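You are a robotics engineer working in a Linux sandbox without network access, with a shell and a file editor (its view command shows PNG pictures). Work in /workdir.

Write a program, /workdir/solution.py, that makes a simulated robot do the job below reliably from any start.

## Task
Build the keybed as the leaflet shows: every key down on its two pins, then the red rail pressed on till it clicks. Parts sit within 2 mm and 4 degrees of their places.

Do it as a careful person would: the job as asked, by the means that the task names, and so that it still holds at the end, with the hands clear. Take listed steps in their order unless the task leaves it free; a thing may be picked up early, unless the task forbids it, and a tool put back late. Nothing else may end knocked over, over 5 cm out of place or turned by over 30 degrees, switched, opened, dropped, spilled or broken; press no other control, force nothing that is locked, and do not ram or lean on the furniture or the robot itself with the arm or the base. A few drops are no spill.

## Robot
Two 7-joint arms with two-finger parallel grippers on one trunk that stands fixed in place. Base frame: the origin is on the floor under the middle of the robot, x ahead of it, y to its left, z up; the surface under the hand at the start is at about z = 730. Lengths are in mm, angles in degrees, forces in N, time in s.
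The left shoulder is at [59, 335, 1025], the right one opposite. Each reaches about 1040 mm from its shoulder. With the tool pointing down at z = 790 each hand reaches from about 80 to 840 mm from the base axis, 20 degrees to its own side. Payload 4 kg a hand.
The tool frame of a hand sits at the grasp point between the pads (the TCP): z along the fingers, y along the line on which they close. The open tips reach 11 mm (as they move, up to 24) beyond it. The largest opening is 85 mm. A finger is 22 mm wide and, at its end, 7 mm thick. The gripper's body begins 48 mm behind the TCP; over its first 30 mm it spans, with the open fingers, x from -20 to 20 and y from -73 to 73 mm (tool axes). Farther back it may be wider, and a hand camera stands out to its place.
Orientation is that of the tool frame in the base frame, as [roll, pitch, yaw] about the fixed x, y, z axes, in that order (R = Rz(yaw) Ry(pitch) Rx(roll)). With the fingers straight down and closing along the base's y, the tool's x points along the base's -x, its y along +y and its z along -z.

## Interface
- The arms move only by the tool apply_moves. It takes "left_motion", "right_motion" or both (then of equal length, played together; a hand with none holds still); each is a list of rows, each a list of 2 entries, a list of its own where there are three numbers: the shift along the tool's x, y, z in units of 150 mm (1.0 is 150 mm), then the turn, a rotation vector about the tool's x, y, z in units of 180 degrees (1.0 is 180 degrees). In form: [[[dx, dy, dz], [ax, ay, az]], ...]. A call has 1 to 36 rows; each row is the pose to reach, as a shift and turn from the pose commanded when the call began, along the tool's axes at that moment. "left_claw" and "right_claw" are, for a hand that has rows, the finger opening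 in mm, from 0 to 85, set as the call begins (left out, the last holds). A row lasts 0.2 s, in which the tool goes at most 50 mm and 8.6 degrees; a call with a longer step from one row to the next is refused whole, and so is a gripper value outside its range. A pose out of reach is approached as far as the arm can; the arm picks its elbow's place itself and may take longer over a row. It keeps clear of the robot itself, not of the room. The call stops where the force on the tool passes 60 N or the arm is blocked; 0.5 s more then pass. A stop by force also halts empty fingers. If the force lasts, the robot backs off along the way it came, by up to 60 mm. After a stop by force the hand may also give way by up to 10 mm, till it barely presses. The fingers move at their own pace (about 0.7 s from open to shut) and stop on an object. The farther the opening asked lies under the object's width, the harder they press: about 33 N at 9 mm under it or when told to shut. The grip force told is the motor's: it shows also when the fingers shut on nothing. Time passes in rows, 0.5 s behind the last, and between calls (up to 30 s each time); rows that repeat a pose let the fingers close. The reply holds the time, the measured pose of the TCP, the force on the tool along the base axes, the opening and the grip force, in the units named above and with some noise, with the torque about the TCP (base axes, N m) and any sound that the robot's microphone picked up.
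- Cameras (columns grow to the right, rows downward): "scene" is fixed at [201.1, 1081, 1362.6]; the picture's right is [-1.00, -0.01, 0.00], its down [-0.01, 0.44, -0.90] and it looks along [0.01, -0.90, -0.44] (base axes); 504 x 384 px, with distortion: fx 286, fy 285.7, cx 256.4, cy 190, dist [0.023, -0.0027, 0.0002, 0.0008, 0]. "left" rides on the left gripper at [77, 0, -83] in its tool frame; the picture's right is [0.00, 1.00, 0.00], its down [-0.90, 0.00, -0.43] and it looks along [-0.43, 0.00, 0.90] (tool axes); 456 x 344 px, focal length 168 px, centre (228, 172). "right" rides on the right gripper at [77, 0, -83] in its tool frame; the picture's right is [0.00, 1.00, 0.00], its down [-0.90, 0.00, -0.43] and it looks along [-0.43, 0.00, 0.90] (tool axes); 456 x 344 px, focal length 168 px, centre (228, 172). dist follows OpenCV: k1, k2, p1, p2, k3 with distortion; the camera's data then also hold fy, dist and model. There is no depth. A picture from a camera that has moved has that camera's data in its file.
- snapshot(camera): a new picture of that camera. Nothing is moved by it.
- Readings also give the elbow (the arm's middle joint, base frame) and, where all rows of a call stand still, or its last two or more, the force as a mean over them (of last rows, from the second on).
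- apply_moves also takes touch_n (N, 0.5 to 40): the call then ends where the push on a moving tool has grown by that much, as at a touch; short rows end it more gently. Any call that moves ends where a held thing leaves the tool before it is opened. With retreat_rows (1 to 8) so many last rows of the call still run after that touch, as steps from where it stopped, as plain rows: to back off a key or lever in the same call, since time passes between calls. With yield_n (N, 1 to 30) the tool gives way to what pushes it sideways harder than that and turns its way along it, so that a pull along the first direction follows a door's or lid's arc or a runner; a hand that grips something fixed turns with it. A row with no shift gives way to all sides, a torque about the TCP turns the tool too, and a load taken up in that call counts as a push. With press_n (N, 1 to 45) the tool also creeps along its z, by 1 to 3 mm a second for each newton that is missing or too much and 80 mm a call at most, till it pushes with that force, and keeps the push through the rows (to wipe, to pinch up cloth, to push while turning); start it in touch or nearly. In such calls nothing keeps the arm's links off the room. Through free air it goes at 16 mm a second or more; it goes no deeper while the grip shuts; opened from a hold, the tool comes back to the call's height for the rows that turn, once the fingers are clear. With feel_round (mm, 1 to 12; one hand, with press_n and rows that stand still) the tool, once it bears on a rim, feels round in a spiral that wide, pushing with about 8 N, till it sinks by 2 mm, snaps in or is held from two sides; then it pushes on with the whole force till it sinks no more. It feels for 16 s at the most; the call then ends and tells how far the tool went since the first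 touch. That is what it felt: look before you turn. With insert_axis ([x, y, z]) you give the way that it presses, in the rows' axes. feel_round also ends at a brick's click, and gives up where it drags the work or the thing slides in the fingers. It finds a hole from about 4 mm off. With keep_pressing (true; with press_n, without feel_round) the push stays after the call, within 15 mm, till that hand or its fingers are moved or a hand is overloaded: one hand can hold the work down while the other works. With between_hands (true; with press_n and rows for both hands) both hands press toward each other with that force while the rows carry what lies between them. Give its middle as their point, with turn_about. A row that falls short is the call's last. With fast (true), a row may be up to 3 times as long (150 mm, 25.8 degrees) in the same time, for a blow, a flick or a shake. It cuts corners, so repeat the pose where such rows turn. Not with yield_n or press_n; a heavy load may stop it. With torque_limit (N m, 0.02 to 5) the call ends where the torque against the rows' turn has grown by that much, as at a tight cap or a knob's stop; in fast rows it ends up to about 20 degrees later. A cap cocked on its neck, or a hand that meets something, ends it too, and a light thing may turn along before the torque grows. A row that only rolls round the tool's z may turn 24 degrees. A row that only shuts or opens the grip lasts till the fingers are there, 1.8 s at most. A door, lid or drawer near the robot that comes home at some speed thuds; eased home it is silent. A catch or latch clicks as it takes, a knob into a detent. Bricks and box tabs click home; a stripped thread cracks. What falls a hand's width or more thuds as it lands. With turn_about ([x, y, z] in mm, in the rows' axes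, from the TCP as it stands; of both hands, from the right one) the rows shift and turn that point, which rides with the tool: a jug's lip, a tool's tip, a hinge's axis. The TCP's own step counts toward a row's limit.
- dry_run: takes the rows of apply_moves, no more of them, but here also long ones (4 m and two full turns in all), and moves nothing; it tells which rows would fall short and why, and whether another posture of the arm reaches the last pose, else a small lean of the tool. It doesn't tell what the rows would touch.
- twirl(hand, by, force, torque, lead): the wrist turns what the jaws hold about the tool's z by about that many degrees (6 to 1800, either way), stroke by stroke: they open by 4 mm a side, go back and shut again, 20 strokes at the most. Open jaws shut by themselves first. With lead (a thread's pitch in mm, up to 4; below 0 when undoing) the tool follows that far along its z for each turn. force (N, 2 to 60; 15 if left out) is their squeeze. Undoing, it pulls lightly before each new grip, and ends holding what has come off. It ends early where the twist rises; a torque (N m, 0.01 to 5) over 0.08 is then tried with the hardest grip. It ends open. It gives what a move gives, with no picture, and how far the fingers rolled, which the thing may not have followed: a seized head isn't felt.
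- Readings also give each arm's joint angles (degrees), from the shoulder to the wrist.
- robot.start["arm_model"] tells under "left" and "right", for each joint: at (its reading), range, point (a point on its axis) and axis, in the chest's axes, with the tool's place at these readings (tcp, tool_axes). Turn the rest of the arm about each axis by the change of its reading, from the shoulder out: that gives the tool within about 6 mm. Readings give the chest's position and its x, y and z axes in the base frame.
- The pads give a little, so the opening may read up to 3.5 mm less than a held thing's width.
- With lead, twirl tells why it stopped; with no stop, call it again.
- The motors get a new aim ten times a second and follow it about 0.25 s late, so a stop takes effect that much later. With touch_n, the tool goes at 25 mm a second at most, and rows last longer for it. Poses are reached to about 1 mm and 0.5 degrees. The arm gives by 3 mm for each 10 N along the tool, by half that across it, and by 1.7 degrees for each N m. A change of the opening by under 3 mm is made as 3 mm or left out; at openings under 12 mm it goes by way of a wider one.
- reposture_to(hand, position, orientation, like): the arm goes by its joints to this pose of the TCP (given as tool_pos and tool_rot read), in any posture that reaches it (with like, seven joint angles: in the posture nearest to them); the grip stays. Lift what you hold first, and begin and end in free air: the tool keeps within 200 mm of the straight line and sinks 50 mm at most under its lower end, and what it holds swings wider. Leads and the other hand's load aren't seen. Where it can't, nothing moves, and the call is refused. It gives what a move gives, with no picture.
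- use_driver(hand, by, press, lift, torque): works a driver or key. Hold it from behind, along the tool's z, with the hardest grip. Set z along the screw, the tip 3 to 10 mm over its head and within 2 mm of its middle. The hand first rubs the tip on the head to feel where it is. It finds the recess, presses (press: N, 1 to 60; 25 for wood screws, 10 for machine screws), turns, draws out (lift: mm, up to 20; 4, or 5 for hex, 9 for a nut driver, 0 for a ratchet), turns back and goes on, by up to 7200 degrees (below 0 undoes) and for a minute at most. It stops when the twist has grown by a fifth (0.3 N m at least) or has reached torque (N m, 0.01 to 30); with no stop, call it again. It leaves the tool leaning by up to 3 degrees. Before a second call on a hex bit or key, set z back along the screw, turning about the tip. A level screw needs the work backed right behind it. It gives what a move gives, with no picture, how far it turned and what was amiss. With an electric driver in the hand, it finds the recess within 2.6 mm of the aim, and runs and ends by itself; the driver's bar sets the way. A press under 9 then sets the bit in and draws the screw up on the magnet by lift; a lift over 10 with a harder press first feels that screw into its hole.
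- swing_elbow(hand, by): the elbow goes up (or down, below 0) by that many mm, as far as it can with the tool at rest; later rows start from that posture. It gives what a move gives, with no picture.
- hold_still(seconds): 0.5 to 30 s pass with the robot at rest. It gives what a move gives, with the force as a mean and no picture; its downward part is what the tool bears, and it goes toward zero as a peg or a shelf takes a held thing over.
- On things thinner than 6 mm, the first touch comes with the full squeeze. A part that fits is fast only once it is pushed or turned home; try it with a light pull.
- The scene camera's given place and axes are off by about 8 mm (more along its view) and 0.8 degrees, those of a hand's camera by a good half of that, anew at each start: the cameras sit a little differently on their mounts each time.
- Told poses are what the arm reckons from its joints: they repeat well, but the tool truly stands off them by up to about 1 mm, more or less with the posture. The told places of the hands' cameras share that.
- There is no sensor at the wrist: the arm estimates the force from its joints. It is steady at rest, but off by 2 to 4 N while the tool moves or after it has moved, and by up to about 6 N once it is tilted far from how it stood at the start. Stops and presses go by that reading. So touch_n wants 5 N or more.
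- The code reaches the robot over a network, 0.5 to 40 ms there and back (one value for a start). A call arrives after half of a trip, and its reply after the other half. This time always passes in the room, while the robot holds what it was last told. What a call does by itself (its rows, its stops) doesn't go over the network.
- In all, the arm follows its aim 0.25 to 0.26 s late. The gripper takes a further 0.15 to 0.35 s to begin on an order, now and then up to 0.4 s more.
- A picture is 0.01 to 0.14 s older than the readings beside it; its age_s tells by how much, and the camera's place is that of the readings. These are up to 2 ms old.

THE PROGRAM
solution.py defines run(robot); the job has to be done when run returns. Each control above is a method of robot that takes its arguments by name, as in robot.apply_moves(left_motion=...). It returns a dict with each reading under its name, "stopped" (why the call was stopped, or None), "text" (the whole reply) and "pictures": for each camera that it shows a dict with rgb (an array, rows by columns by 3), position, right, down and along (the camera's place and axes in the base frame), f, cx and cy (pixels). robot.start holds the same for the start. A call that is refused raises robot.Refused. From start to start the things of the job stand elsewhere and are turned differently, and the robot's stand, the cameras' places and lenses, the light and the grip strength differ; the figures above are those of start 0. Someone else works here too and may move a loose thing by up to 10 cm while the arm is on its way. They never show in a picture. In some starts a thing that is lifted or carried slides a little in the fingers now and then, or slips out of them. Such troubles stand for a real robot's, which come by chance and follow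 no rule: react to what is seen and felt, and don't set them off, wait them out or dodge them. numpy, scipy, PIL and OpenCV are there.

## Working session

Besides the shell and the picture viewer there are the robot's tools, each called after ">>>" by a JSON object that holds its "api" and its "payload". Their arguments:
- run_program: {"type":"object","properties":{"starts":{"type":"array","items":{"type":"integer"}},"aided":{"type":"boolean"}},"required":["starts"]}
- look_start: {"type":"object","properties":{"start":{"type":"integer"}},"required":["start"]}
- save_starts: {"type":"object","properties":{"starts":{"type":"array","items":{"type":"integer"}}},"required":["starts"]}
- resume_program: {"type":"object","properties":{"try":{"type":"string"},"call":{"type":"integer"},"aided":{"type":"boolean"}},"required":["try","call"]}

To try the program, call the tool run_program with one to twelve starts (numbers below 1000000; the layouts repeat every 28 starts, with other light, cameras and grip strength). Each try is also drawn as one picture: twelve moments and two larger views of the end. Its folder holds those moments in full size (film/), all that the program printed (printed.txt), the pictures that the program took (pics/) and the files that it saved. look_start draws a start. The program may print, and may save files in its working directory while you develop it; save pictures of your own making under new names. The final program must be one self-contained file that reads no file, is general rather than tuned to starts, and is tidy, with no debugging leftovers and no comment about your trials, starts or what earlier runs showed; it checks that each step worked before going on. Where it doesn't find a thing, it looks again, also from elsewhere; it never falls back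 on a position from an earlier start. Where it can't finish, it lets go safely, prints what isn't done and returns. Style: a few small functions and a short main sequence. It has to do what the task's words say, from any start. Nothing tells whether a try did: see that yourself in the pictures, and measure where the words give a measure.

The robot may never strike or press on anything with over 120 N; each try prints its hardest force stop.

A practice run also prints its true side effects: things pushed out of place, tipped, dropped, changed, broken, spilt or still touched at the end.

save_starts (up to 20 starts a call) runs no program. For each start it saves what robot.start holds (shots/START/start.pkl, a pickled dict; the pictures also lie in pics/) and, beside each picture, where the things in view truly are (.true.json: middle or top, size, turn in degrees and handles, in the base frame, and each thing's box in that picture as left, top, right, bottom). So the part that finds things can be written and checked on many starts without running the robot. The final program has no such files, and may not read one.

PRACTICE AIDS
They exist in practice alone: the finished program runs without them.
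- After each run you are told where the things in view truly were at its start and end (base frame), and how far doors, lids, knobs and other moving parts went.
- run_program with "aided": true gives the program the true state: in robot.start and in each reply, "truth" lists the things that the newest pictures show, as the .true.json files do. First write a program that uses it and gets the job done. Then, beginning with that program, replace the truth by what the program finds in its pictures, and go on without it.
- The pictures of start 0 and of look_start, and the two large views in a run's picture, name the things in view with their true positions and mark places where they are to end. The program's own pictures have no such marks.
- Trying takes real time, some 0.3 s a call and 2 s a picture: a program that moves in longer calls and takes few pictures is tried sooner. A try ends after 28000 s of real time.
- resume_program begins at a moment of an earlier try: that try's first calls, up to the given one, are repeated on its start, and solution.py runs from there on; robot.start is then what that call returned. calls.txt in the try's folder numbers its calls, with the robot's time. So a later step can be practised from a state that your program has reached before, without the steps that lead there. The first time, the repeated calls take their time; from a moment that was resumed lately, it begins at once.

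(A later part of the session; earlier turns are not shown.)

```bash
cd /workdir/src; cat c_vision.py d_arm.py
```

```text
# ---------------------------------------------------------------- seeing

def twist(x):
    T = np.eye(4)
    T[:3, :3], T[:3, 3] = Rotation.from_rotvec(x[3:], degrees=True).as_matrix(), x[:3]
    return T


class View:
    """A picture from a hand's camera. The mount's pose is that of the hand in the camera's axes."""

    def __init__(self, picture, mount, hand, opening):
        self.picture, self.mount, self.hand, self.opening = picture, mount, hand, opening
        self.image = cv2.GaussianBlur(picture["rgb"].astype("f4"), (0, 0), 0.5)
        soft = cv2.GaussianBlur(self.image, (0, 0), 0.8)
        self.slope = np.stack(np.gradient(soft, axis=(1, 0)), axis=3) / (2 + 0.06 * soft.mean(2))[..., None, None]
        self.f, self.centre = picture["f"], np.array([picture["cx"], picture["cy"]]) - 0.5

    @property
    def camera(self):
        return self.hand @ inv(self.mount.pose)

    def free(self):
        """1 in the pixels that the gripper does not cover."""
        (height, width), eye = self.image.shape[:2], inv(self.mount.pose)
        pixels = np.dstack(np.meshgrid(np.arange(0.5, width, 2), np.arange(0.5, height, 2))).reshape(-1, 2)
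        rays = apply(eye, 300 * np.c_[(pixels - self.centre) / self.f, np.ones(len(pixels))])
        covered = hidden(gripper(self.opening), rays, eye[:3, 3]).reshape(height // 2, -1)
        return np.pad(cv2.resize(1 - covered.astype("f4"), (width, height))[3:-3, 3:-3], 3)

    def project(self, points):
        """Pixels of points in the camera's axes, and which of them show."""
        uv = points[..., :2] / np.maximum(points[..., 2:], 1) * self.f + self.centre
        return uv, (self.at(self.free, uv) > 0.9) & (points[..., 2] > 15)

    @staticmethod
    def at(image, uv):
        return image[(uv[..., 1] + 0.5).astype(int).clip(0, image.shape[0] - 1),
                     (uv[..., 0] + 0.5).astype(int).clip(0, image.shape[1] - 1)]

    def edges(self, uv, normal, reach, rise):
        """For each pixel, the offset along its normal to the likeliest edge, and a weight for that edge.

        With rise, only edges count where it gets brighter that way."""
        steps = np.arange(-reach - 1.5, reach + 1.51, 0.5)
        beside = (normal[:, ::-1] * [1, -1])[:, None] * np.array([[-1], [0], [1]])
        grid = (uv[:, None] + normal[:, None] * steps[:, None])[:, :, None] + beside[:, None]
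        profile = cv2.remap(self.image, grid.reshape(len(uv), -1, 2).astype("f4"), None, cv2.INTER_CUBIC,
                            borderMode=cv2.BORDER_REPLICATE).reshape(len(uv), -1, 3, 3).mean(2)
        change, steps = profile[:, 2:] - profile[:, :-2], steps[2:-2]
        slope = norm(change, axis=2) * (rise * change.sum(2) >= 0)
        before, at, after = slope[:, :-2], slope[:, 1:-1], slope[:, 2:]
        peak = at * (at >= before) * (at >= after)
        best = np.arange(len(uv)), (peak * np.exp(-0.85 * (steps / reach) ** 2)).argmax(1)
        finer = 0.25 * (before - after) / np.minimum(before - 2 * at + after, -1e-6)
        return steps[best[1]] + finer[best].clip(-0.25, 0.25), peak[best] / (peak[best] + 2 + 0.06 * profile.mean((1, 2)))


def outline(view, part, others):
    """The part's edge points that should stand out in a view: in its own axes, their directions, pixels and normals."""
    shape, to_camera = part.shape, inv(view.camera) @ part.pose
    eye = inv(to_camera)[:3, 3]
    uv, shown = view.project(apply(to_camera, shape.edges[:, 0]))
    for other in [part] + [p for p in others if p is not part and norm((p.pose - part.pose)[:3, 3]) < 150]:
        there = inv(other.pose) @ part.pose
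        shown[shown] = ~hidden(other.shape.boxes, apply(there, shape.edges[shown, 0]), apply(there, eye))
    uv, (points, along, inward) = uv[shown], shape.edges[shown].transpose(1, 0, 2)
    tangent, inside = (view.project(apply(to_camera, points + 0.1 * d))[0] - uv for d in (along, inward * [1, 1, 0]))
    tangent /= norm(tangent, axis=1, keepdims=True) + 1e-12
    normal = tangent[:, ::-1] * [-1, 1]
    normal[np.sum(normal * inside, axis=1) < 0] *= -1
    clear = slice(None)
    if shape.colour == "black":
        aside = np.cross(along, points - eye)
        aside *= 0.3 / (norm(aside, axis=1, keepdims=True) + 1e-9)
        clear = ~np.all([hidden(shape.boxes, 2 * (points + s * aside) - eye, eye) for s in (-1, 1)], axis=0)
    elif shape.colour != "white":
        across, lengthwise = (abs(d @ uv.T - np.sum(d * uv, axis=1, keepdims=True)) for d in (normal, tangent))
        clear = ~((across > 0.4) & (across < 2.5) & (lengthwise < 2)).any(1)
    return points[clear], along[clear], uv[clear], normal[clear]


def sightings(part, views, others):
    for view in views:
        if norm((view.camera - part.pose)[:3, 3]) < 450:
            seen = outline(view, part, others)
            if len(seen[0]) > 15:
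                yield view, *seen


def scan(part, views, others, moves):
    """Moves the part by that one of the moves which lays most of its outline on edges."""
    score = np.zeros(len(moves))
    for view, points, along, _, normal in sightings(part, views, others):
        use = (along[:, 0] == 0) | (np.arange(len(points)) % 2 == 0)
        to_camera = inv(view.camera) @ part.pose @ moves
        uv, shown = view.project(points[use] @ to_camera[:, :3, :3].transpose(0, 2, 1) + to_camera[:, None, :3, 3])
        change = np.einsum("mncd,nd->mnc", view.at(view.slope, uv), normal[use].astype("f4"))
        strength = norm(change, axis=2) * ((change.sum(2) > 0) | (part.shape.colour != "white"))
        score += np.where(shown, strength / (strength + 1.5), 0.2).sum(1)
    part.pose = part.pose @ moves[np.argmax((score + 1) * (1 - 0.002 * norm(moves[:, :3, 3], axis=1)))]


def support(part, views, others=()):
    """The share of the part's outline on which the pictures do show an edge; ends count as much as sides."""
    hits, counts = np.zeros(2), np.array([6.0, 1.5]) * len(views)
    for view, _, along, uv, normal in sightings(part, views, others):
        offset, weight = view.edges(uv, normal, 2, part.shape.colour == "white")
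        hits += np.bincount(along[:, 0] == 0, weight * np.exp(-(offset / 0.7) ** 2), 2)
        counts += np.bincount(along[:, 0] == 0, minlength=2)
    return np.mean(hits / counts)


LYING, MOUNTED = (30, 30, 0.05, 0.02, 0.02, 20), (0.01, 0.01, 0.01, 0.6, 0.6, 0.6)
STENCILS = [WHITES[i] for i in (0, 1, 2, 7)]
NEARBY = np.array([pose(x, y, 0, yaw) for x in np.arange(-20, 21, 2.5) for y in range(-8, 9, 2) for yaw in range(-12, 13, 3)])


def fit(play, views, others, reaches=(2.5, 2, 1.5)):
    """Moves parts (and the cameras' mounts) till the outlines lie on the pictures' edges.

    play tells for each of them how far it may be off: mm along, then degrees about its x, y and z."""
    start = {part: part.pose for part in play}
    slot = {part: slice(6 * i, 6 * i + 6) for i, part in enumerate(play)}
    prior = np.concatenate(list(play.values())) ** -2.0
    x = np.zeros(len(prior))
    for reach in reaches:
        rows = [np.zeros((0, len(x) + 2))]
        for part in (part for part in play if part.shape):
            for view, points, _, uv, normal in sightings(part, views, others):
                offset, weight = view.edges(uv, normal, reach, part.shape.colour == "white")
                to_camera = inv(view.camera) @ part.pose
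                seen = apply(to_camera, points)
                pull = view.f / seen[:, 2:] * np.c_[normal, -np.sum(normal * seen[:, :2], axis=1) / seen[:, 2]]
                rows.append(np.c_[np.zeros((len(points), len(x))), offset, weight])
                for moved, axes in ((part, to_camera), (view.mount, view.mount.pose)):
                    if moved in play:
                        own = pull @ axes[:3, :3]
                        rows[-1][:, slot[moved]] = np.c_[own, np.radians(np.cross(apply(inv(axes), seen), own))]
        rows = np.vstack(rows)
        J, offset, weight, step = rows[:, :-2], rows[:, -2], rows[:, -1], np.zeros(len(x))
        for scale in np.linspace(reach / 2, reach / 5, 6):
            w = (weight / 0.5) ** 2 / (1 + ((offset - J @ step) / scale) ** 2) ** 1.5
            step = np.linalg.solve(J.T @ (J * w[:, None]) + np.diag(prior), J.T @ (w * offset) - prior * x)
        x += step
        for part in play:
            part.pose = start[part] @ twist(x[slot[part]])


def find_pads(views):
    """Corrects the place of a hand's camera by where the open fingers show in its pictures."""
    mount, pads = views[0].mount, Part(PADS, pose())
    view = View({**views[0].picture, "rgb": np.median([view.picture["rgb"] for view in views], axis=0)}, mount, pose(), 85)
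    view.free = np.ones(view.image.shape[:2])
    shifts = np.array([pose(*shift) for shift in itertools.product(np.arange(-18, 19, 1.5), repeat=3)])
    mount.pose = mount.pose @ refine(pads, [view], [], shifts, (9, 9, 9, 0.01, 0.01, 0.01)).pose


GRID = 2.0
MAP_X, MAP_Y = np.arange(260, 960, GRID), np.arange(-640, 640, GRID)
COLOURS = {"white": lambda r, g, b: np.minimum(np.minimum(r, g), b),
           "black": lambda r, g, b: -np.maximum(np.maximum(r, g), b),
           "red": lambda r, g, b: r - np.maximum(g, b),
           "green": lambda r, g, b: g - np.maximum(r, b),
           "tan": lambda r, g, b: np.minimum(r, g) - b}


def colour_map(views, colour, height):
    """From above, how much more than elsewhere most views show a colour at a height over the table."""
    points = np.dstack(np.meshgrid(MAP_X, MAP_Y, TABLE + height, indexing="ij"))
    layers = []
    for view in views:
        seen = apply(inv(view.camera), points)
        uv, shown = view.project(seen)
        rgb = cv2.remap(view.image, uv.astype("f4"), None, cv2.INTER_LINEAR)
        shown &= norm(seen, axis=2) < 1.8 * (view.camera[2, 3] - TABLE)
        layers.append(np.where(shown, COLOURS[colour](*cv2.split(np.log(rgb + 12))), np.nan))
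    count = np.isfinite(layers).sum(0)
    middle = np.take_along_axis(np.sort(layers, axis=0), (count[None] - (colour != "black")) // 2, 0)[0]
    return np.where(count > 1, middle - np.nanmedian(middle), np.nan)


def slopes(image):
    return np.dstack(np.gradient(cv2.GaussianBlur(image.astype("f4"), (0, 0), 0.8)))


def guesses(shapes, views):
    """Parts of these shapes wherever their outline from above matches the colour map, the best first."""
    colour = shapes[0].colour
    shown = colour_map(views, colour, 8 if colour == "black" else shapes[0].top).clip(-0.2)
    field = slopes(shown)
    field = np.nan_to_num(np.dstack([field / (norm(field, axis=2, keepdims=True) + 0.03), (2 * shown).clip(0, 1)]))
    span = int(abs(shapes[0].marks[:, :2]).max() * 1.25 / GRID) + 3
    grid = np.mgrid[-span:span + 1, -span:span + 1].transpose(1, 2, 0) * GRID
    best, which = np.zeros(shown.shape, "f4"), np.zeros(shown.shape, int)
    tries = list(itertools.product(shapes, range(0, 360 if colour in ("white", "tan") else 180, 4)))
    for i, (shape, yaw) in enumerate(tries):
        points = grid.reshape(-1, 2) @ pose(yaw=yaw)[:2, :2]
        inside = np.clip(0.5 - distance(shape.marks[:, :2], points) / GRID, 0, 1).reshape(grid.shape[:2])
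        rim = slopes(inside)
        stencil = np.dstack([rim / norm(rim, axis=2).sum(), inside / inside.sum()])
        dx, dy, filled = (cv2.filter2D(field[..., k], -1, stencil[..., k]) for k in range(3))
        match = (dx + dy) * filled
        which[match > best] = i
        best = np.maximum(best, match)
    peaks = np.argwhere((best == cv2.dilate(best, np.ones((7, 7)))) & (best > 0.1))
    for i, j in sorted(peaks, key=lambda peak: -best[tuple(peak)]):
        shape, yaw = tries[which[i, j]]
        yield Part(shape, pose(MAP_X[i], MAP_Y[j], TABLE, yaw))


def gap(part, other):
    if norm((part.pose - other.pose)[:2, 3]) > part.shape.radius + other.shape.radius + 30:
        return 30
    points = apply(inv(other.pose) @ part.pose, part.shape.footprint)
    return distance(other.shape.boxes[:, :2], points[:, :2]).min()


def apart(parts, count, taken=()):
    """The first parts that overlap neither each other nor the taken ones."""
    kept = []
    for part in parts:
        if len(kept) == count:
            break
        if all(gap(part, other) > -1 for other in [*taken, *kept]):
            kept.append(part)
    return kept


def refine(part, views, others, moves=NEARBY, play=LYING):
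    scan(part, views, others, moves)
    fit({part: play}, views, others)
    part.support = support(part, views, others)
    return part


def search(wanted, views, others):
    """Finds parts of the wanted shapes, which are all of one colour."""
    kinds = list(dict.fromkeys(wanted))
    if not kinds:
        return []
    stencils = STENCILS if kinds[0] in WHITES else kinds
    clear = (guess for guess in guesses(stencils, views) if all(gap(guess, other) > -1 for other in others))
    clear = list(itertools.islice(clear, 3 if kinds[0].colour in ("tan", "red") else 25))
    fitted = [refine(Part(guess.shape, guess.pose @ pose(yaw=yaw)), views, others) for yaw in (0, 180)
              for guess in clear]
    places = apart(sorted(fitted, key=lambda part: -part.support), len(wanted) + 1, others)
    table = [{kind: refine(Part(kind, place.pose), views, others, pose()[None]) for kind in kinds} for place in places]
    scores = np.reshape([row[shape].support for row in table for shape in wanted], (-1, len(wanted)))
    found = [table[i][wanted[j]] for i, j in zip(*linear_sum_assignment(scores, maximize=True))]
    return [part for part in found if part.support > 0.2]


# ---------------------------------------------------------------- moving

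class Mishap(Exception):
    """A step did not go as it should."""


def raised(T, by):
    return pose(z=by) @ T


class Arm:
    """Poses are the hand's: z up along the fingers, y the way they close, the camera on the side of -x."""

    def __init__(self, robot, side):
        self.robot, self.side, self.sign = robot, side, 1 if side == "left" else -1
        self.shoulder, self.load, self.parked = np.array([59, 335 * self.sign, 1025]), None, False
        self.read(robot.start)
        picture, camera = robot.start["pictures"][side], pose()
        camera[:3, :3] = Rotation.from_matrix(np.transpose([picture[k] for k in ("right", "down", "along")])).as_matrix()
        camera[:3, 3] = picture["position"]
        self.mount, self.aim = Part(None, inv(camera) @ self.hand), coords(self.hand)

    def read(self, reply):
        roll, pitch, yaw = reply[self.side + "_tool_rot"]
        self.hand = pose(*reply[self.side + "_tool_pos"], yaw, -pitch, roll) @ TOOL
        self.opening, self.reply = reply[self.side + "_opening"], reply

    def look(self):
        return View(self.robot.snapshot(camera=self.side)["pictures"][self.side], self.mount, self.hand, self.opening)

    def wrist(self, hand):
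        """The wrist as seen from the shoulder, and how far its last joint is wound (0 to 360)."""
        wrist = hand[..., :3, 3] + 310 * hand[..., :3, 2] - self.shoulder
        turn = np.arctan2(hand[..., 1, 0], hand[..., 0, 0]) - np.arctan2(wrist[..., 1], wrist[..., 0])
        return wrist, (self.sign * np.degrees(turn) + 15) % 360

    def strain(self, hand):
        """0 where a pose is easy for the arm, 1 or more where it is out of reach."""
        wrist, wound = self.wrist(hand)
        span, out = norm(wrist, axis=-1), norm(wrist[..., :2], axis=-1)
        dip = np.arccos(np.clip((span ** 2 + 314 ** 2 - 421 ** 2) / (628 * span), -1, 1)) - np.arcsin(wrist[..., 2] / span)
        outward = np.sum(wrist[..., :2] * hand[..., :2, 2], axis=-1) / out
        bend = np.degrees(np.arccos(np.sin(dip) * hand[..., 2, 2] - np.cos(dip) * outward))
        return np.max([(span - 660) / 60, (370 - out) / 70, (bend - 85) / 20, (30 - bend) / 15,
                       (abs(wound - 180) - 150) / 20], axis=0).clip(0)

    def follow(self, path, **options):
        """Goes through these coordinates; tells whether something stopped it."""
        self.parked = False
        for first in range(0, len(path), 22):
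            aims = path[first:first + 22]
            steps = [inv(pose(*self.aim) @ TOOL) @ pose(*aim) @ TOOL for aim in aims]
            rows = [[(step[:3, 3] / 150).tolist(), (Rotation.from_matrix(step[:3, :3]).as_rotvec() / np.pi).tolist()]
                    for step in steps]
            self.read(self.robot.apply_moves(**{self.side + "_motion": rows}, **options))
            if self.reply["stopped"]:
                way = np.linspace([self.aim, *aims[:-1]], aims, 30).reshape(-1, 6)
                self.aim = way[norm(way - self.nearest(self.hand, way[len(way) // 2]), axis=1).argmin()]
                return True
            self.aim = aims[-1]
        return False

    @staticmethod
    def nearest(hand, near):
        goal = coords(hand)
        goal[3] = near[3] + wrap(goal[3] - near[3])
        return goal

    @staticmethod
    def line(start, end, step):
        rows = int(max(norm((end - start)[:3]) / step, norm((end - start)[3:]) / 7)) + 1
        return list(np.linspace(start, end, rows + 1)[1:])

    def move(self, hand, step=20, **options):
        """Goes straight to a pose; tells whether something stopped it."""
        path = self.line(self.aim, self.nearest(hand, self.aim), step)
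        return self.follow(path + path[-1:], **options)

    def trim(self, share):
        """In free air: lets the next move make up for this share of what the last one missed."""
        error = self.nearest(self.hand, self.aim) - self.aim
        self.aim = self.aim + share * error
        return abs(error).max()

    def set_fingers(self, opening):
        self.follow([self.aim] * 2, **{self.side + "_claw": float(opening)})

    def in_reach(self, aim):
        """These coordinates, drawn toward the shoulder or away from it as far as the arm needs."""
        wrist = self.wrist(pose(*aim))[0]
        out = norm(wrist[:2])
        return aim + np.r_[wrist[:2] * (np.clip(out, 300, np.sqrt(718 ** 2 - wrist[2] ** 2)) / out - 1), 0, 0, 0, 0]

    def travel(self, hand, height=130):
        """Goes to a pose by way of the air over the table, turning the way that the wrist can."""
        goal, (wrist, wound) = coords(hand), self.wrist(hand)
        goal[3] = np.degrees(np.arctan2(wrist[1], wrist[0])) + self.sign * (wound - 15)
        up, over = self.aim.copy(), goal.copy()
        up[2], over[2] = max(up[2], TABLE + height), max(over[2], TABLE + height)
        path = self.line(self.aim, up, 30) + self.line(up, over, 35) + self.line(over, goal, 25)
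        if self.follow([self.in_reach(aim) for aim in path] + [goal]) or self.trim(0.5) > 6:
            raise Mishap(f"the {self.side} arm was stopped on its way")

    def unwind(self):
        """Goes by the joints to the resting place, with the elbow up and the wrist in the middle of its turn."""
        rest = pose(330, 480 * self.sign, 980, 90 * self.sign)
        yaw, pitch, roll = coords(rest @ TOOL)[3:] * [1, -1, 1]
        self.read(self.robot.reposture_to(hand=self.side, position=rest[:3, 3].tolist(), orientation=[roll, pitch, yaw],
                                          like=[-36, 35, -15, 85, 10, 60, 118]))
        self.aim, self.parked = coords(self.hand), True

    def park(self):
        if not self.parked:
            self.travel(pose(330, 480 * self.sign, 980, 90 * self.sign))
        self.parked = True
```

```bash
cd /workdir/src; cat e_plan.py f_job.py z_debug.py
```

```text
# ---------------------------------------------------------------- planning

SURVEY = [(560, 400, 15, -10), (560, 130, 15, -10), (700, 130, 15, 5), (690, 90, 90, 0), (700, 350, 90, 0),
          (750, 400, 180, -25), (740, 130, 180, -25), (480, 260, 180, 0), (420, 400, 90, 0), (420, 110, 90, 0)]
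CAMERA = np.reshape([-100, 0, -25, 25, 60, 110], (1, 3, 2))
HOVER = 45


class Bench:
    """The arms, and what is known of the table: the frame with what sits on it, the loose parts and the mat."""

    def __init__(self, robot):
        self.arms = [Arm(robot, "left"), Arm(robot, "right")]
        self.frame, self.loose, self.missing = None, [], [shape for shape, _ in LEAFLET]
        self.mat, self.wall, self.luck, self.doubt = None, None, np.random.default_rng(0), 0

    @property
    def parts(self):
        return [self.frame] + self.loose

    def use(self, arm):
        for other in self.arms:
            if other is not arm:
                other.park()
        return arm


def tour(bench):
    """Pictures of the whole table, from somewhat other places each time."""
    views = []
    for arm in bench.arms:
        arm.set_fingers(85)
        for x, y, yaw, lean in SURVEY + bench.luck.uniform(-1, 1, (len(SURVEY), 4)) * [15, 30, 5, 2]:
            bench.use(arm).travel(pose(x, y * arm.sign, 900, yaw * arm.sign, lean))
            views.append(arm.look())
    return views


def survey(bench):
    """Finds the frame, the loose parts and the mat; while nothing is built, also how the cameras sit."""
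    views, found = tour(bench), []
    frame = bench.frame.shape if bench.frame else FRAME
    eyes = {arm: EYE for arm in bench.arms if frame is FRAME}
    if eyes:
        for shapes, count in (([RAIL], 1), (STENCILS, 8), ([BLACK], 3)):
            found += apart(guesses(shapes, views), count, found)
        fit({**dict.fromkeys(found, LYING), **eyes}, views, found, (8, 6, 5, 4, 3, 2, 2))
    found = search([frame], views, [])
    if not found:
        raise Mishap("the frame is not to be seen")
    for colour in ("red", "white", "black"):
        found += search([shape for shape in bench.missing if shape.colour == colour], views, found)
    fit({**dict.fromkeys(found, LYING), **eyes}, views, found)
    bench.frame, bench.loose = found[0], found[1:]
    find_mat(bench, views)


def find_mat(bench, views):
    """Notes the green mat's outline, and how far out the hands may go: behind the mat stand the leaflets."""
    green = colour_map(views, "green", 0)
    green = cv2.morphologyEx((green > 0.7 * np.nanpercentile(green, 95)).astype("u1"), cv2.MORPH_OPEN, np.ones((3, 3)))
    _, labels, sizes, _ = cv2.connectedComponentsWithStats(green)
    cells = np.argwhere(labels == 1 + sizes[1:, cv2.CC_STAT_AREA].argmax())
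    bench.mat = cv2.convexHull(np.c_[MAP_X[cells[:, 0]], MAP_Y[cells[:, 1]]].astype("f4"))
    bench.wall = max(bench.mat[:, 0, 0].max() - 10, *(apply(p.pose, p.shape.footprint)[:, 0].max() for p in bench.parts))


def effort(bench, arm, places, grips):
    """For each place of a part and each grip on it, how hard it is to get the hand there; 1 is too hard."""
    hands = places[:, None] @ grips
    corners = np.array([corner for box in [*gripper(25), *CAMERA] for corner in itertools.product(*box)])
    ahead = (hands[..., 0, :3] - hands[..., 2, :3] / 2) @ corners.T
    beyond = ahead.max(-1) + hands[..., 0, 3] - (hands[..., 2, 3] - TABLE) / 2 - bench.wall
    return np.max([arm.strain(hands), arm.strain(raised(hands, HOVER)), (beyond + 5) / 25], axis=0)


def crowding(bench, part, grips):
    """For each grip on a lying part, how near the hand comes to other parts; 1 is touching."""
    hand = np.vstack([gripper(part.shape.width + 10), CAMERA])
    points = np.vstack([apply(other.pose, other.shape.edges[::2, 0]) for other in bench.parts if other is not part]
                       + [[0, 0, 0]])
    away = norm(points - part.pose[:3, 3], axis=1)
    points = points[away <= max(away.min(), part.shape.radius + 100)]
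    return np.array([1 - distance(hand, apply(inv(part.pose @ grip), points)).min() / 5 for grip in grips]).clip(0)


def price(effort):
    return effort ** 2 + 10 * (effort > 1)


def awkwardness(grips):
    return 2 * (1 - grips[:, 2, 2]) + 4 * abs(grips[:, 2, 1])


def best_carry(bench, part, goals, grips, extra=0):
    """The cheapest way to bring a part to one of the goals: its price, the arm, the grip and the goal."""
    each = price(crowding(bench, part, grips)) + awkwardness(grips) + bench.luck.uniform(0, bench.doubt, len(grips))
    table = np.array([price(effort(bench, arm, part.pose[None], grips)) + price(effort(bench, arm, goals, grips))
                      for arm in bench.arms]) + each + np.reshape(extra, (-1, 1))
    arm, goal, grip = np.unravel_index(table.argmin(), table.shape)
    return table.min(), bench.arms[arm], grips[grip], goals[goal]


def onward(bench, shape, places, goal):
    """For each place, the price of carrying a part from there to the goal."""
    return np.min([price(effort(bench, arm, places, shape.grips)) + price(effort(bench, arm, goal[None], shape.grips))
                   + awkwardness(shape.grips) for arm in bench.arms], axis=(0, 2))


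def free_places(bench, part, others):
    """Poses on the mat in which the part lies clear of the others."""
    taken = cKDTree(np.vstack([apply(other.pose, other.shape.footprint)[:, :2] for other in others if other is not part]))
    spots = [(x, y) for x in range(340, 800, 25) for y in range(-500, 501, 25)
             if cv2.pointPolygonTest(bench.mat, (x, y), True) > 40]
    places = np.array([pose(x, y, TABLE, yaw) for x, y in spots for yaw in range(0, 360, 20)])
    points = part.shape.footprint[::9, :2] @ places[:, :2, :2].transpose(0, 2, 1) + places[:, None, :2, 3]
    places = places[taken.query(points, distance_upper_bound=20)[0].min(1) > 16]
    return bench.luck.permutation(places)[:600]


def frame_shift(bench):
    """The least slide of the frame that brings every seat within reach, and the parts that lie in its way."""
    frame = bench.frame
    shifts = np.array([pose(-x, y) for x in range(0, 201, 10) for y in range(-100, 101, 20)])
    hardest = np.max([np.min([effort(bench, arm, shifts @ frame.pose @ seat, shape.grips) for arm in bench.arms], axis=(0, 2))
                      for shape, seat in LEAFLET], axis=0)
    if hardest[norm(shifts[:, :2, 3], axis=1).argmin()] < 0.97:
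        return [], []
    plans = []
    for i in np.argsort(norm(shifts[:, :2, 3], axis=1) + 1000 * (hardest - 0.85).clip(0))[:12]:
        swept = [Part(FRAME, pose(*shifts[i, :2, 3] * share) @ frame.pose) for share in (0.3, 0.65, 1)]
        blocking = [part for part in bench.loose if any(gap(part, ghost) < 5 for ghost in swept)]
        plans.append((norm(shifts[i, :2, 3]) + 1000 * max(hardest[i] - 0.85, 0) + 20 * len(blocking), swept, blocking))
    return min(plans, key=lambda plan: plan[0])[1:]


# ---------------------------------------------------------------- handling

HELD = (5, 0.6, 2, 0.5, 3, 0.5)
SLIDES = np.array([pose(x, 0, z, 0, lean) for x in np.arange(-12, 12.1, 1.5) for z in (-4, -2, 0, 2)
                   for lean in range(-15, 16, 3)])


def sight(bench, view, part):
    """Sees anew where a lying part is."""
    if refine(part, [view], bench.parts).support < 0.25:
        raise Mishap(f"the {part.shape.name} is not where it was")


def take(bench, arm, part, grip):
    """Shuts the fingers on a lying part."""
    bench.use(arm).set_fingers(45)
    arm.travel(raised(part.pose @ grip, HOVER))
    sight(bench, arm.look(), part)
    arm.set_fingers(part.shape.width + 10)
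    arm.move(raised(part.pose @ grip, 22))
    if arm.move(part.pose @ grip, step=4, touch_n=8):
        raise Mishap(f"the fingers came down on something beside the {part.shape.name}")
    arm.set_fingers(0)
    arm.load = part, pose(*(arm.hand - part.pose @ grip)[:3, 3] @ part.pose[:3, :3] * [1, 0, 1]) @ grip, part.pose
    check_load(arm)
    peek(arm)


def check_load(arm):
    part = arm.load[0]
    if abs(arm.opening - part.shape.width) > 1.5:
        raise Mishap(f"the {part.shape.name} is not in the fingers")


def let_go(arm, room):
    arm.set_fingers(arm.opening + room)
    arm.load = None
    arm.move(raised(pose(*arm.aim), 25), step=8)


def lay(arm, place):
    """Lays the held part on the table."""
    part, grip, _ = arm.load
    arm.travel(raised(place @ grip, 25))
    check_load(arm)
    arm.move(raised(place @ grip, -1), step=3, touch_n=6)
    part.pose = place
    let_go(arm, 10)


def lay_aside(bench, part, goal, keep_free=()):
    """Moves a part to a free place, from which it can be carried to its goal."""
    places = free_places(bench, part, bench.parts + list(keep_free))
    if not len(places):
        raise Mishap("the mat has no free place")
    extra = onward(bench, part.shape, places, goal) + norm((places - part.pose)[:, :2, 3], axis=1) / 1000
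    grips = np.vstack([part.shape.grips @ pose(z=-FINGER) @ pose(roll=roll) @ pose(z=FINGER) for roll in (0, 7, -7, 14, -14)])
    _, arm, grip, place = best_carry(bench, part, places, grips, extra)
    take(bench, arm, part, grip)
    lay(arm, place)


def bring_frame_near(bench):
    """Slides the empty frame toward the robot, if some of its seats are out of reach."""
    for _ in range(4):
        swept, blocking = frame_shift(bench)
        if not swept:
            return
        goal = swept[-1].pose
        for part in blocking:
            lay_aside(bench, part, goal @ next(seat for shape, seat in LEAFLET if shape is part.shape), swept)
        _, arm, grip, _ = best_carry(bench, bench.frame, goal[None], FRAME.grips)
        take(bench, arm, bench.frame, grip)
        arm.move(pose(*(goal - bench.frame.pose)[:2, 3]) @ pose(*arm.aim), step=4, touch_n=25)
        bench.frame.pose = arm.hand @ inv(grip)
        bench.frame.pose = pose(*bench.frame.pose[:2, 3], TABLE, coords(bench.frame.pose)[3])
        let_go(arm, 10)
        arm.set_fingers(45)
        arm.move(raised(pose(*arm.aim), 25))
        sight(bench, arm.look(), bench.frame)


def fetch(bench, shape, seat):
    """Takes up a part of this shape, in a grip that also serves at its seat."""
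    for _ in range(3):
        goal = bench.frame.pose @ seat
        parts = [part for part in bench.loose if part.shape is shape]
        if not parts:
            raise Mishap(f"no {shape.name} is to be seen")
        plans = []
        for part in parts * (1 + (shape is RAIL)):
            part.pose = part.pose @ pose(yaw=180 * (shape is RAIL))
            plans.append((*best_carry(bench, part, goal[None], shape.grips), part, part.pose))
        cost, arm, grip, _, part, part.pose = min(plans, key=lambda plan: plan[0])
        if cost < 2:
            take(bench, arm, part, grip)
            return arm
        lay_aside(bench, part, goal)
    raise Mishap(f"the {shape.name} cannot be brought to its seat")


def peek(arm):
    part, grip, origin = arm.load
    view = arm.look()
    LOG[-1]["hold"] = dict(name=part.shape.name, grip=grip)
    return view


def set_on(bench, arm, seat):
    """Lowers the held part till both pins are in it and the fingers are just above its neighbours."""
    part, grip, _ = arm.load
    arm.travel(raised(bench.frame.pose @ seat @ grip, 32))
    for x, y in ((0, 0), (1.5, 0), (-1.5, 0), (0, 0)):
        check_load(arm)
        sight(bench, peek(arm), bench.frame)
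        hand = bench.frame.pose @ seat @ pose(x, y) @ grip
        for height in (26, 21):
            arm.move(raised(hand, height), step=2)
            arm.trim(0.7)
        low = raised(hand, max(0, TABLE + 31 - fingertips(hand)))
        stopped = arm.move(low, step=1.5, touch_n=6)
        sight(bench, peek(arm), bench.frame)
        _log("set_on", _r(coords(inv(bench.frame.pose @ seat) @ arm.hand @ inv(grip))), stopped, _r((arm.hand - low)[2, 3]))
        if (arm.hand - hand)[2, 3] < 8.5 and (not stopped or part.shape is RAIL):
            return
        arm.move(raised(hand, 32), step=5)
    raise Mishap(f"the {part.shape.name} does not go onto its pins")


def press(bench, arm, spot, force):
    """Presses on a spot with the shut fingertips; gives how high above the spot they stopped."""
    hands = grips([(0, 0)], 0)
    if force > 10:
        hands = np.vstack([pose(yaw=yaw) @ hands for yaw in range(0, 180, 15)])
    prices = np.array([price(effort(bench, other, spot[None], hands)[0]) * 2 + 0.3 * (other is not arm) for other in bench.arms])
    turn = 1 - (spot @ hands)[:, :2, 0] @ arm.hand[:2, 0]
    which, best = np.unravel_index((prices + awkwardness(hands) + 0.1 * turn).argmin(), prices.shape)
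    arm, hand = bench.use(bench.arms[which]), spot @ hands[best]
    arm.set_fingers(0)
    arm.travel(raised(hand, 18), height=90)
    arm.move(raised(hand, -5 - force), step=1.5, touch_n=force)
    height, heard = fingertips(arm.hand) - spot[2, 3], arm.reply["text"]
    arm.move(raised(hand, 20))
    return height, heard


def install(bench, shape, seat):
    arm = fetch(bench, shape, seat)
    set_on(bench, arm, seat)
    part, grip, _ = arm.load
    let_go(arm, 5)
    part.pose = bench.frame.pose @ seat
    if shape is RAIL:
        for x in (0, 85, -85):
            height, heard = press(bench, arm, part.pose @ pose(x, 0, 18), 35)
            _log(heard)
    else:
        height, heard = press(bench, arm, part.pose @ pose(0, shape.boxes[0, 1].mean(), shape.boxes[:, 2].max()), 6)
    if abs(height) > 1.5:
        raise Mishap(f"the {shape.name} stands {height:.1f} mm off")
    bench.loose.remove(part)
    bench.missing.remove(shape)
    bench.frame.shape = carrying(bench.frame.shape, shape, seat)


def recover(bench):
    """Lays down what is held, and clears the hands."""
    for arm in bench.arms:
        if arm.load and arm.opening > 5 and arm.load[0] is not bench.frame:
            lay(arm, arm.load[2])
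        elif arm.load:
            let_go(arm, 10)
        arm.park()


def persist(bench, step, *details):
    """Does a step; after a mishap it looks over the table again and tries anew."""
    for bench.doubt in (0, 0.3, 0.6):
        try:
            if bench.doubt or not bench.frame:
                recover(bench)
                survey(bench)
            return step(bench, *details)
        except Mishap as mishap:
            print("Trying again:", mishap)
    raise Mishap("too many mishaps")


def run(robot):
    bench = Bench(robot)
    for arm in bench.arms:
        arm.unwind()
    try:
        persist(bench, bring_frame_near)
        for shape, seat in LEAFLET:
            persist(bench, install, shape, seat)
    except Mishap:
        print("Not done:", ", ".join(shape.name for shape in bench.missing))
    recover(bench)


# ======== DEBUG
import pickle, time, sys, traceback
LOG = []
CALLS = [0]
def _log(*a):
    with open("log.txt", "a") as f:
        print(f"[{CALLS[0]}]", *a, file=f)
def _r(x, n=1):
    return np.round(np.asarray(x, float), n).tolist()
_look = Arm.look
def look(self):
    reply = self.robot.snapshot(camera=self.side)
    pic = reply["pictures"][self.side]
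    v = View(self, pic)
    v.n = len(LOG)
    LOG.append(dict(side=self.side, hand=self.hand, eye=self.eye, opening=self.opening, pic=pic, truth=reply.get("truth"), call=CALLS[0], fits=[]))
    return v
Arm.look = look
_follow = Arm.follow
def follow(self, path, **o):
    r = _follow(self, path, **o)
    e = coords(inv(pose(*path[-1])) @ self.hand)
    snd = [l for l in self.reply["text"].split("\n") if "sound" in l.lower() or "click" in l or "thud" in l]
    if True:
        _log("  follow", self.side, _r(path[-1]), o, "err", _r(e), "stop", (self.reply["stopped"] or "")[:70], "F", self.reply[self.side + "_contact_force"], "open", self.opening, snd, self.reply[self.side + "_joint angles"] if abs(e).max() > 1 and not self.reply["stopped"] else "")
    return r
Arm.follow = follow
_refine = refine
def refine(part, views, others, *a, **k):
    before = part.pose
    r = _refine(part, views, others, *a, **k)
    if len(views) == 1:
        LOG[views[0].n]["fits"].append(dict(name=part.shape.name, boxes=part.shape.boxes, before=before, pose=part.pose, support=part.support, held=len(a) > 0,
                                            others=[(p.shape.name, p.pose) for p in others if p is not part]))
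        _log("  refine view", views[0].n, part.shape.name, "moved", _r(coords(inv(before) @ part.pose)), "at", _r(coords(part.pose)), "support", _r(part.support, 2))
    return r
def _wrap(name, show):
    f = globals()[name]
    def g(*a, **k):
        t = time.process_time()
        if name in ("take", "lay", "install", "lay_aside"):
            _log(name, show(a, None))
        r = f(*a, **k)
        if name not in ("take", "lay", "install", "lay_aside"):
            _log(name, show(a, r), f"{time.process_time() - t:.0f}s")
        return r
    globals()[name] = g
_wrap("survey", lambda a, r: "wall %.0f " % a[0].wall + " ".join(f"{p.shape.name[:2]}{_r(coords(p.pose)[[0, 1, 3]], 0)}{p.support:.2f}" for p in a[0].parts) + str([_r(coords(m.eye)) for m in a[0].arms]))
_wrap("take", lambda a, r: f"{a[1].side} {a[2].shape.name} at {_r(coords(a[2].pose))} grip {_r(coords(a[3]))}")
_wrap("lay", lambda a, r: _r(coords(a[1])))
_wrap("install", lambda a, r: a[1].name)
_wrap("lay_aside", lambda a, r: a[1].shape.name)
_wrap("press", lambda a, r: _r(r[0]) if isinstance(r, tuple) else r)
_wrap("frame_shift", lambda a, r: (_r(coords(r[0][-1].pose)) if r[0] else None, [p.shape.name for p in r[1]]))
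_init = Mishap.__init__
def _mi(self, *a):
    _init(self, *a)
    _log("MISHAP", *a)
Mishap.__init__ = _mi
class _Robot:
    def __init__(self, robot):
        self._r = robot
    def __getattr__(self, n):
        v = getattr(self._r, n)
        if n in ("apply_moves", "snapshot", "reposture_to", "hold_still", "swing_elbow", "dry_run"):
            def g(**k):
                CALLS[0] += 1
                return v(**k)
            return g
        return v
_run = run
def run(robot):
    try:
        _run(_Robot(robot))
    except Exception:
        _log(traceback.format_exc())
        print(traceback.format_exc()[-600:])
    pickle.dump(LOG, open("log.pkl", "wb"))
```

```bash
cd /workdir; cat build.sh dbg.py harness.py t19.py t13.py t12.py; ls runs; ls runs/012_start5 runs/012_start5/film; wc -l runs/012_start5/log.txt
```

```text
cd /workdir
cat src/a_base.py src/b_shapes.py src/c_vision.py src/d_arm.py src/e_plan.py src/f_job.py > final.py
if [ "$1" = final ]; then cp final.py solution.py; else cat final.py src/z_debug.py > solution.py; fi
python -c "import ast;ast.parse(open('solution.py').read())"
from harness import *
import os
G=load('a_base','b_shapes','c_vision','d_arm','e_plan','f_job');globals().update(G)
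SH={s.name:s for s in WHITES+[BLACK,RAIL,FRAME]}
_FR=[FRAME]
def frame_shape(nb):
    while len(_FR[-1].boxes)<nb: 
        sh,seat=LEAFLET[len(_FR)-1];_FR.append(carrying(_FR[-1],sh,seat))
    return [f for f in _FR if len(f.boxes)==nb][0]
def getlog(run): return pickle.load(open(f'runs/{run}/log.pkl','rb'))
def mkview(l,mount=None): return View(l['pic'],mount or Part(None,inv(l['eye'])),l['hand'],l['opening'])
def survey_views(L,first=0,n=20):
    M={}
    for l in L[first:first+n]: M.setdefault(l['side'],Part(None,inv(l['eye'])))
    return [mkview(l,M[l['side']]) for l in L[first:first+n]],M
def mkpart(f,key='pose'):
    return Part(frame_shape(len(f['boxes'])) if f['name']=='frame' else SH[f['name']],f[key])
def crop(l,v,parts,s=4,box=None,dots=True,gain=1.3):
    im=cv2.resize(np.clip(l['pic']['rgb']*gain,0,255).astype('u1')[...,::-1],None,fx=s,fy=s,interpolation=cv2.INTER_CUBIC)
    if dots:
      for p,c in zip(parts,[(0,0,255),(0,255,255),(255,0,255)]):
        for u,w in outline(v,p,parts)[2]: cv2.circle(im,(int(((u+.5)*s-.5)*16),int(((w+.5)*s-.5)*16)),12,c,-1,cv2.LINE_AA,4)
    x0,x1,y0,y1=box or (0,456,0,344)
    return im[y0*s:y1*s,x0*s:x1*s].copy()
if __name__=='__main__':
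    L=getlog(sys.argv[1]);ims=[];s=int(sys.argv[2]);box=eval(sys.argv[3])
    for n in sys.argv[4:]:
        l=L[abs(int(n))];v=mkview(l);im=crop(l,v,[mkpart(f) for f in l['fits']],s,box,int(n)>0)
        cv2.putText(im,n,(4,16),0,.6,(0,255,0),2);ims.append(im)
    mont(ims,'v/a.png',max(1,min(len(ims),1500//ims[0].shape[1])))
import pickle,sys,time,glob,numpy as np,cv2
from stats import truth
from mont import mont
def load(*names):
    G={}
    exec(compile(''.join(open(f'src/{n}.py').read() for n in names),'core','exec'),G)
    return G
NM={'low c':'C3','high c':'C4'}
def true_parts(G,things):
    out=[]
    for t in things:
        n=t['name'];yaw=t.get('yaw',0)+90
        if n=='keybed frame': sh=G['FRAME']
        elif n=='key rail': sh=G['RAIL'];yaw-=90
        elif n=='black piano key': sh=G['BLACK']
        elif n.endswith('piano key'): k=n[:-10];k=NM.get(k,k.upper());sh=[w for w in G['WHITES'] if w.name==k+' key'][0]
        else: continue
        out.append(G['Part'](sh,G['pose'](*t['centre'][:2],730,yaw)))
    return out
def views_of(G,f,sel=None):
    L=pickle.load(open(f,'rb'));arms={};V=[]
    for l in (L if sel is None else L[sel]):
        if l['side'] not in arms:
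            a=G['Arm'].__new__(G['Arm']);a.eye=l['eye'];a.side=l['side'];a.sign=1 if a.side=='left' else -1;arms[l['side']]=a
        a=arms[l['side']];a.hand=l['hand'];a.opening=l['opening'];V.append(G['View'](a,l['pic']))
    return V,arms
def drawv(G,v,parts,others=(),s=2,mask=True):
    im=v.image.copy()
    if mask: im[...,2]+=40*(1-v.free)
    im=cv2.resize(np.clip(im*1.3,0,255).astype('u1')[...,::-1],None,fx=s,fy=s,interpolation=cv2.INTER_CUBIC)
    for p in parts:
        for u,w in G['outline'](v,p,others)[2]: cv2.circle(im,(int(((u+.5)*s-.5)*16),int(((w+.5)*s-.5)*16)),8,(0,255,255),-1,cv2.LINE_AA,4)
    return im
SURV=sorted(glob.glob('runs/009_*/log.pkl')+glob.glob('runs/010_*/log.pkl'))
def startno(f): return int(f.split('start')[1].split('/')[0])
def calibrated(G,f):
    V,arms=views_of(G,f);P=true_parts(G,truth(startno(f)%28));eyes,poses=pickle.load(open(f.replace('log','cal'),'rb'))
    for s,a in arms.items(): a.eye=eyes[s]
    for p,t in zip(P,poses): p.pose=t
    return V,arms,P
from dbg import *
for s in (1,2,3,5,7,10,14,19,21,27)[int(sys.argv[1])::2]:
    run=f'012_start{s}';L=getlog(run);V,M=survey_views(L);P=true_parts(G,truth(s));t=time.time()
    for m in M.values(): find_pads([v for v in V if v.mount is m])
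    mounts=dict.fromkeys(M.values(),MOUNTED)
    found=search([FRAME],V,[]);s0=found[0].support
    fit({found[0]:LYING,**mounts},V,found,(4,3,2,2));r0=[m.pose for m in M.values()]
    for w in ([RAIL],WHITES,[BLACK]*5): found+=search(w,V,found)
    fit({**dict.fromkeys(found,LYING),**mounts},V,found)
    bad=[p.shape.name for p in P if not any(q.shape is p.shape and norm((p.pose-q.pose)[:2,3])<3 and abs(wrap((coords(p.pose)[3]-coords(q.pose)[3])*(1+(p.shape is RAIL))))<4 for q in found)]
    print(s,f'{time.time()-t:.0f}s',round(s0,2),[int(100*p.support) for p in found],bad,[coords(inv(a)@m.pose).round(2).tolist() for a,m in zip(r0,M.values())],flush=True)
    pickle.dump({k:m.pose for k,m in M.items()},open(f'runs/{run}/mount.pkl','wb'))
from dbg import *
def moved(run):
    L=getlog(run);known={}
    for t in truth(int(run.split('start')[1])%28):
        if 'piano' in t['name'] or 'rail' in t['name'] or 'frame' in t['name']: known[(t['name'],tuple(t['centre']))]=1
    for n,l in enumerate(L):
        if 'hold' in l: continue
        for t in l['truth'] or []:
            if not ('piano' in t['name'] or 'rail' in t['name'] or 'frame' in t['name']): continue
            if any(k[0]==t['name'] and norm(np.subtract(k[1],t['centre']))<2.5 for k in known): continue
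            known[(t['name'],tuple(t['centre']))]=1
            if t['centre'][2] in (751,757,763) and not t.get('tilt'): continue
            print(' ',n,'call',l['call'],t['name'],t['centre'],t.get('yaw'),'tilt',t.get('tilt'),t.get('foot_top_z'))
for s in sys.argv[2:]: print(s);moved(f'{sys.argv[1]}_start{s}')
from harness import *
G=load('a_base','b_shapes','c_vision','d_arm','e_plan','f_job');globals().update(G)
class Rob: pass
def bench_of(s):
    r=Rob();r.start=pickle.load(open(f'shots/{s}/start.pkl','rb'))
    b=Bench(r);P=true_parts(G,truth(s));b.frame=[p for p in P if p.shape is FRAME][0];b.loose=[p for p in P if p.shape is not FRAME]
    V=[View(a,r.start['pictures'][a.side]) for a in b.arms]
    find_mat(b,V+V)
    return b
if __name__=='__main__':
  for s in range(int(sys.argv[1]),28,2):
    b=bench_of(s);t=time.time();sw,bl=frame_shift(b)
    if sw: 
        c,arm,grip,_=best_carry(b,b.frame,sw[-1].pose[None],FRAME.grips)
        print(s,coords(b.frame.pose).round(),(sw[-1].pose-b.frame.pose)[:2,3],[p.shape.name for p in bl],round(c,2),arm.side,coords(grip).round(),f'{time.time()-t:.0f}s')
003_start2
004_start0
005_start0
006_start25
007_start25
008_start0
009_start28
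010_start29
010_start30
010_start33
010_start37
010_start38
010_start39
010_start42
010_start44
010_start46
010_start49
010_start52
010_start55
011_start0
012_start1
012_start10
012_start14
012_start19
012_start2
012_start21
012_start27
012_start3
012_start5
012_start7
runs/012_start5:
calls.txt
film
film.png
log.pkl
log.txt
mount.pkl
pics
printed.txt
solution.py

runs/012_start5/film:
00_0s.png
01_50s.png
02_117s.png
03_168s.png
04_240s.png
05_332s.png
06_444s.png
07_615s.png
08_855s.png
09_1061s.png
10_1241s.png
11_1396s.png
678 runs/012_start5/log.txt
```

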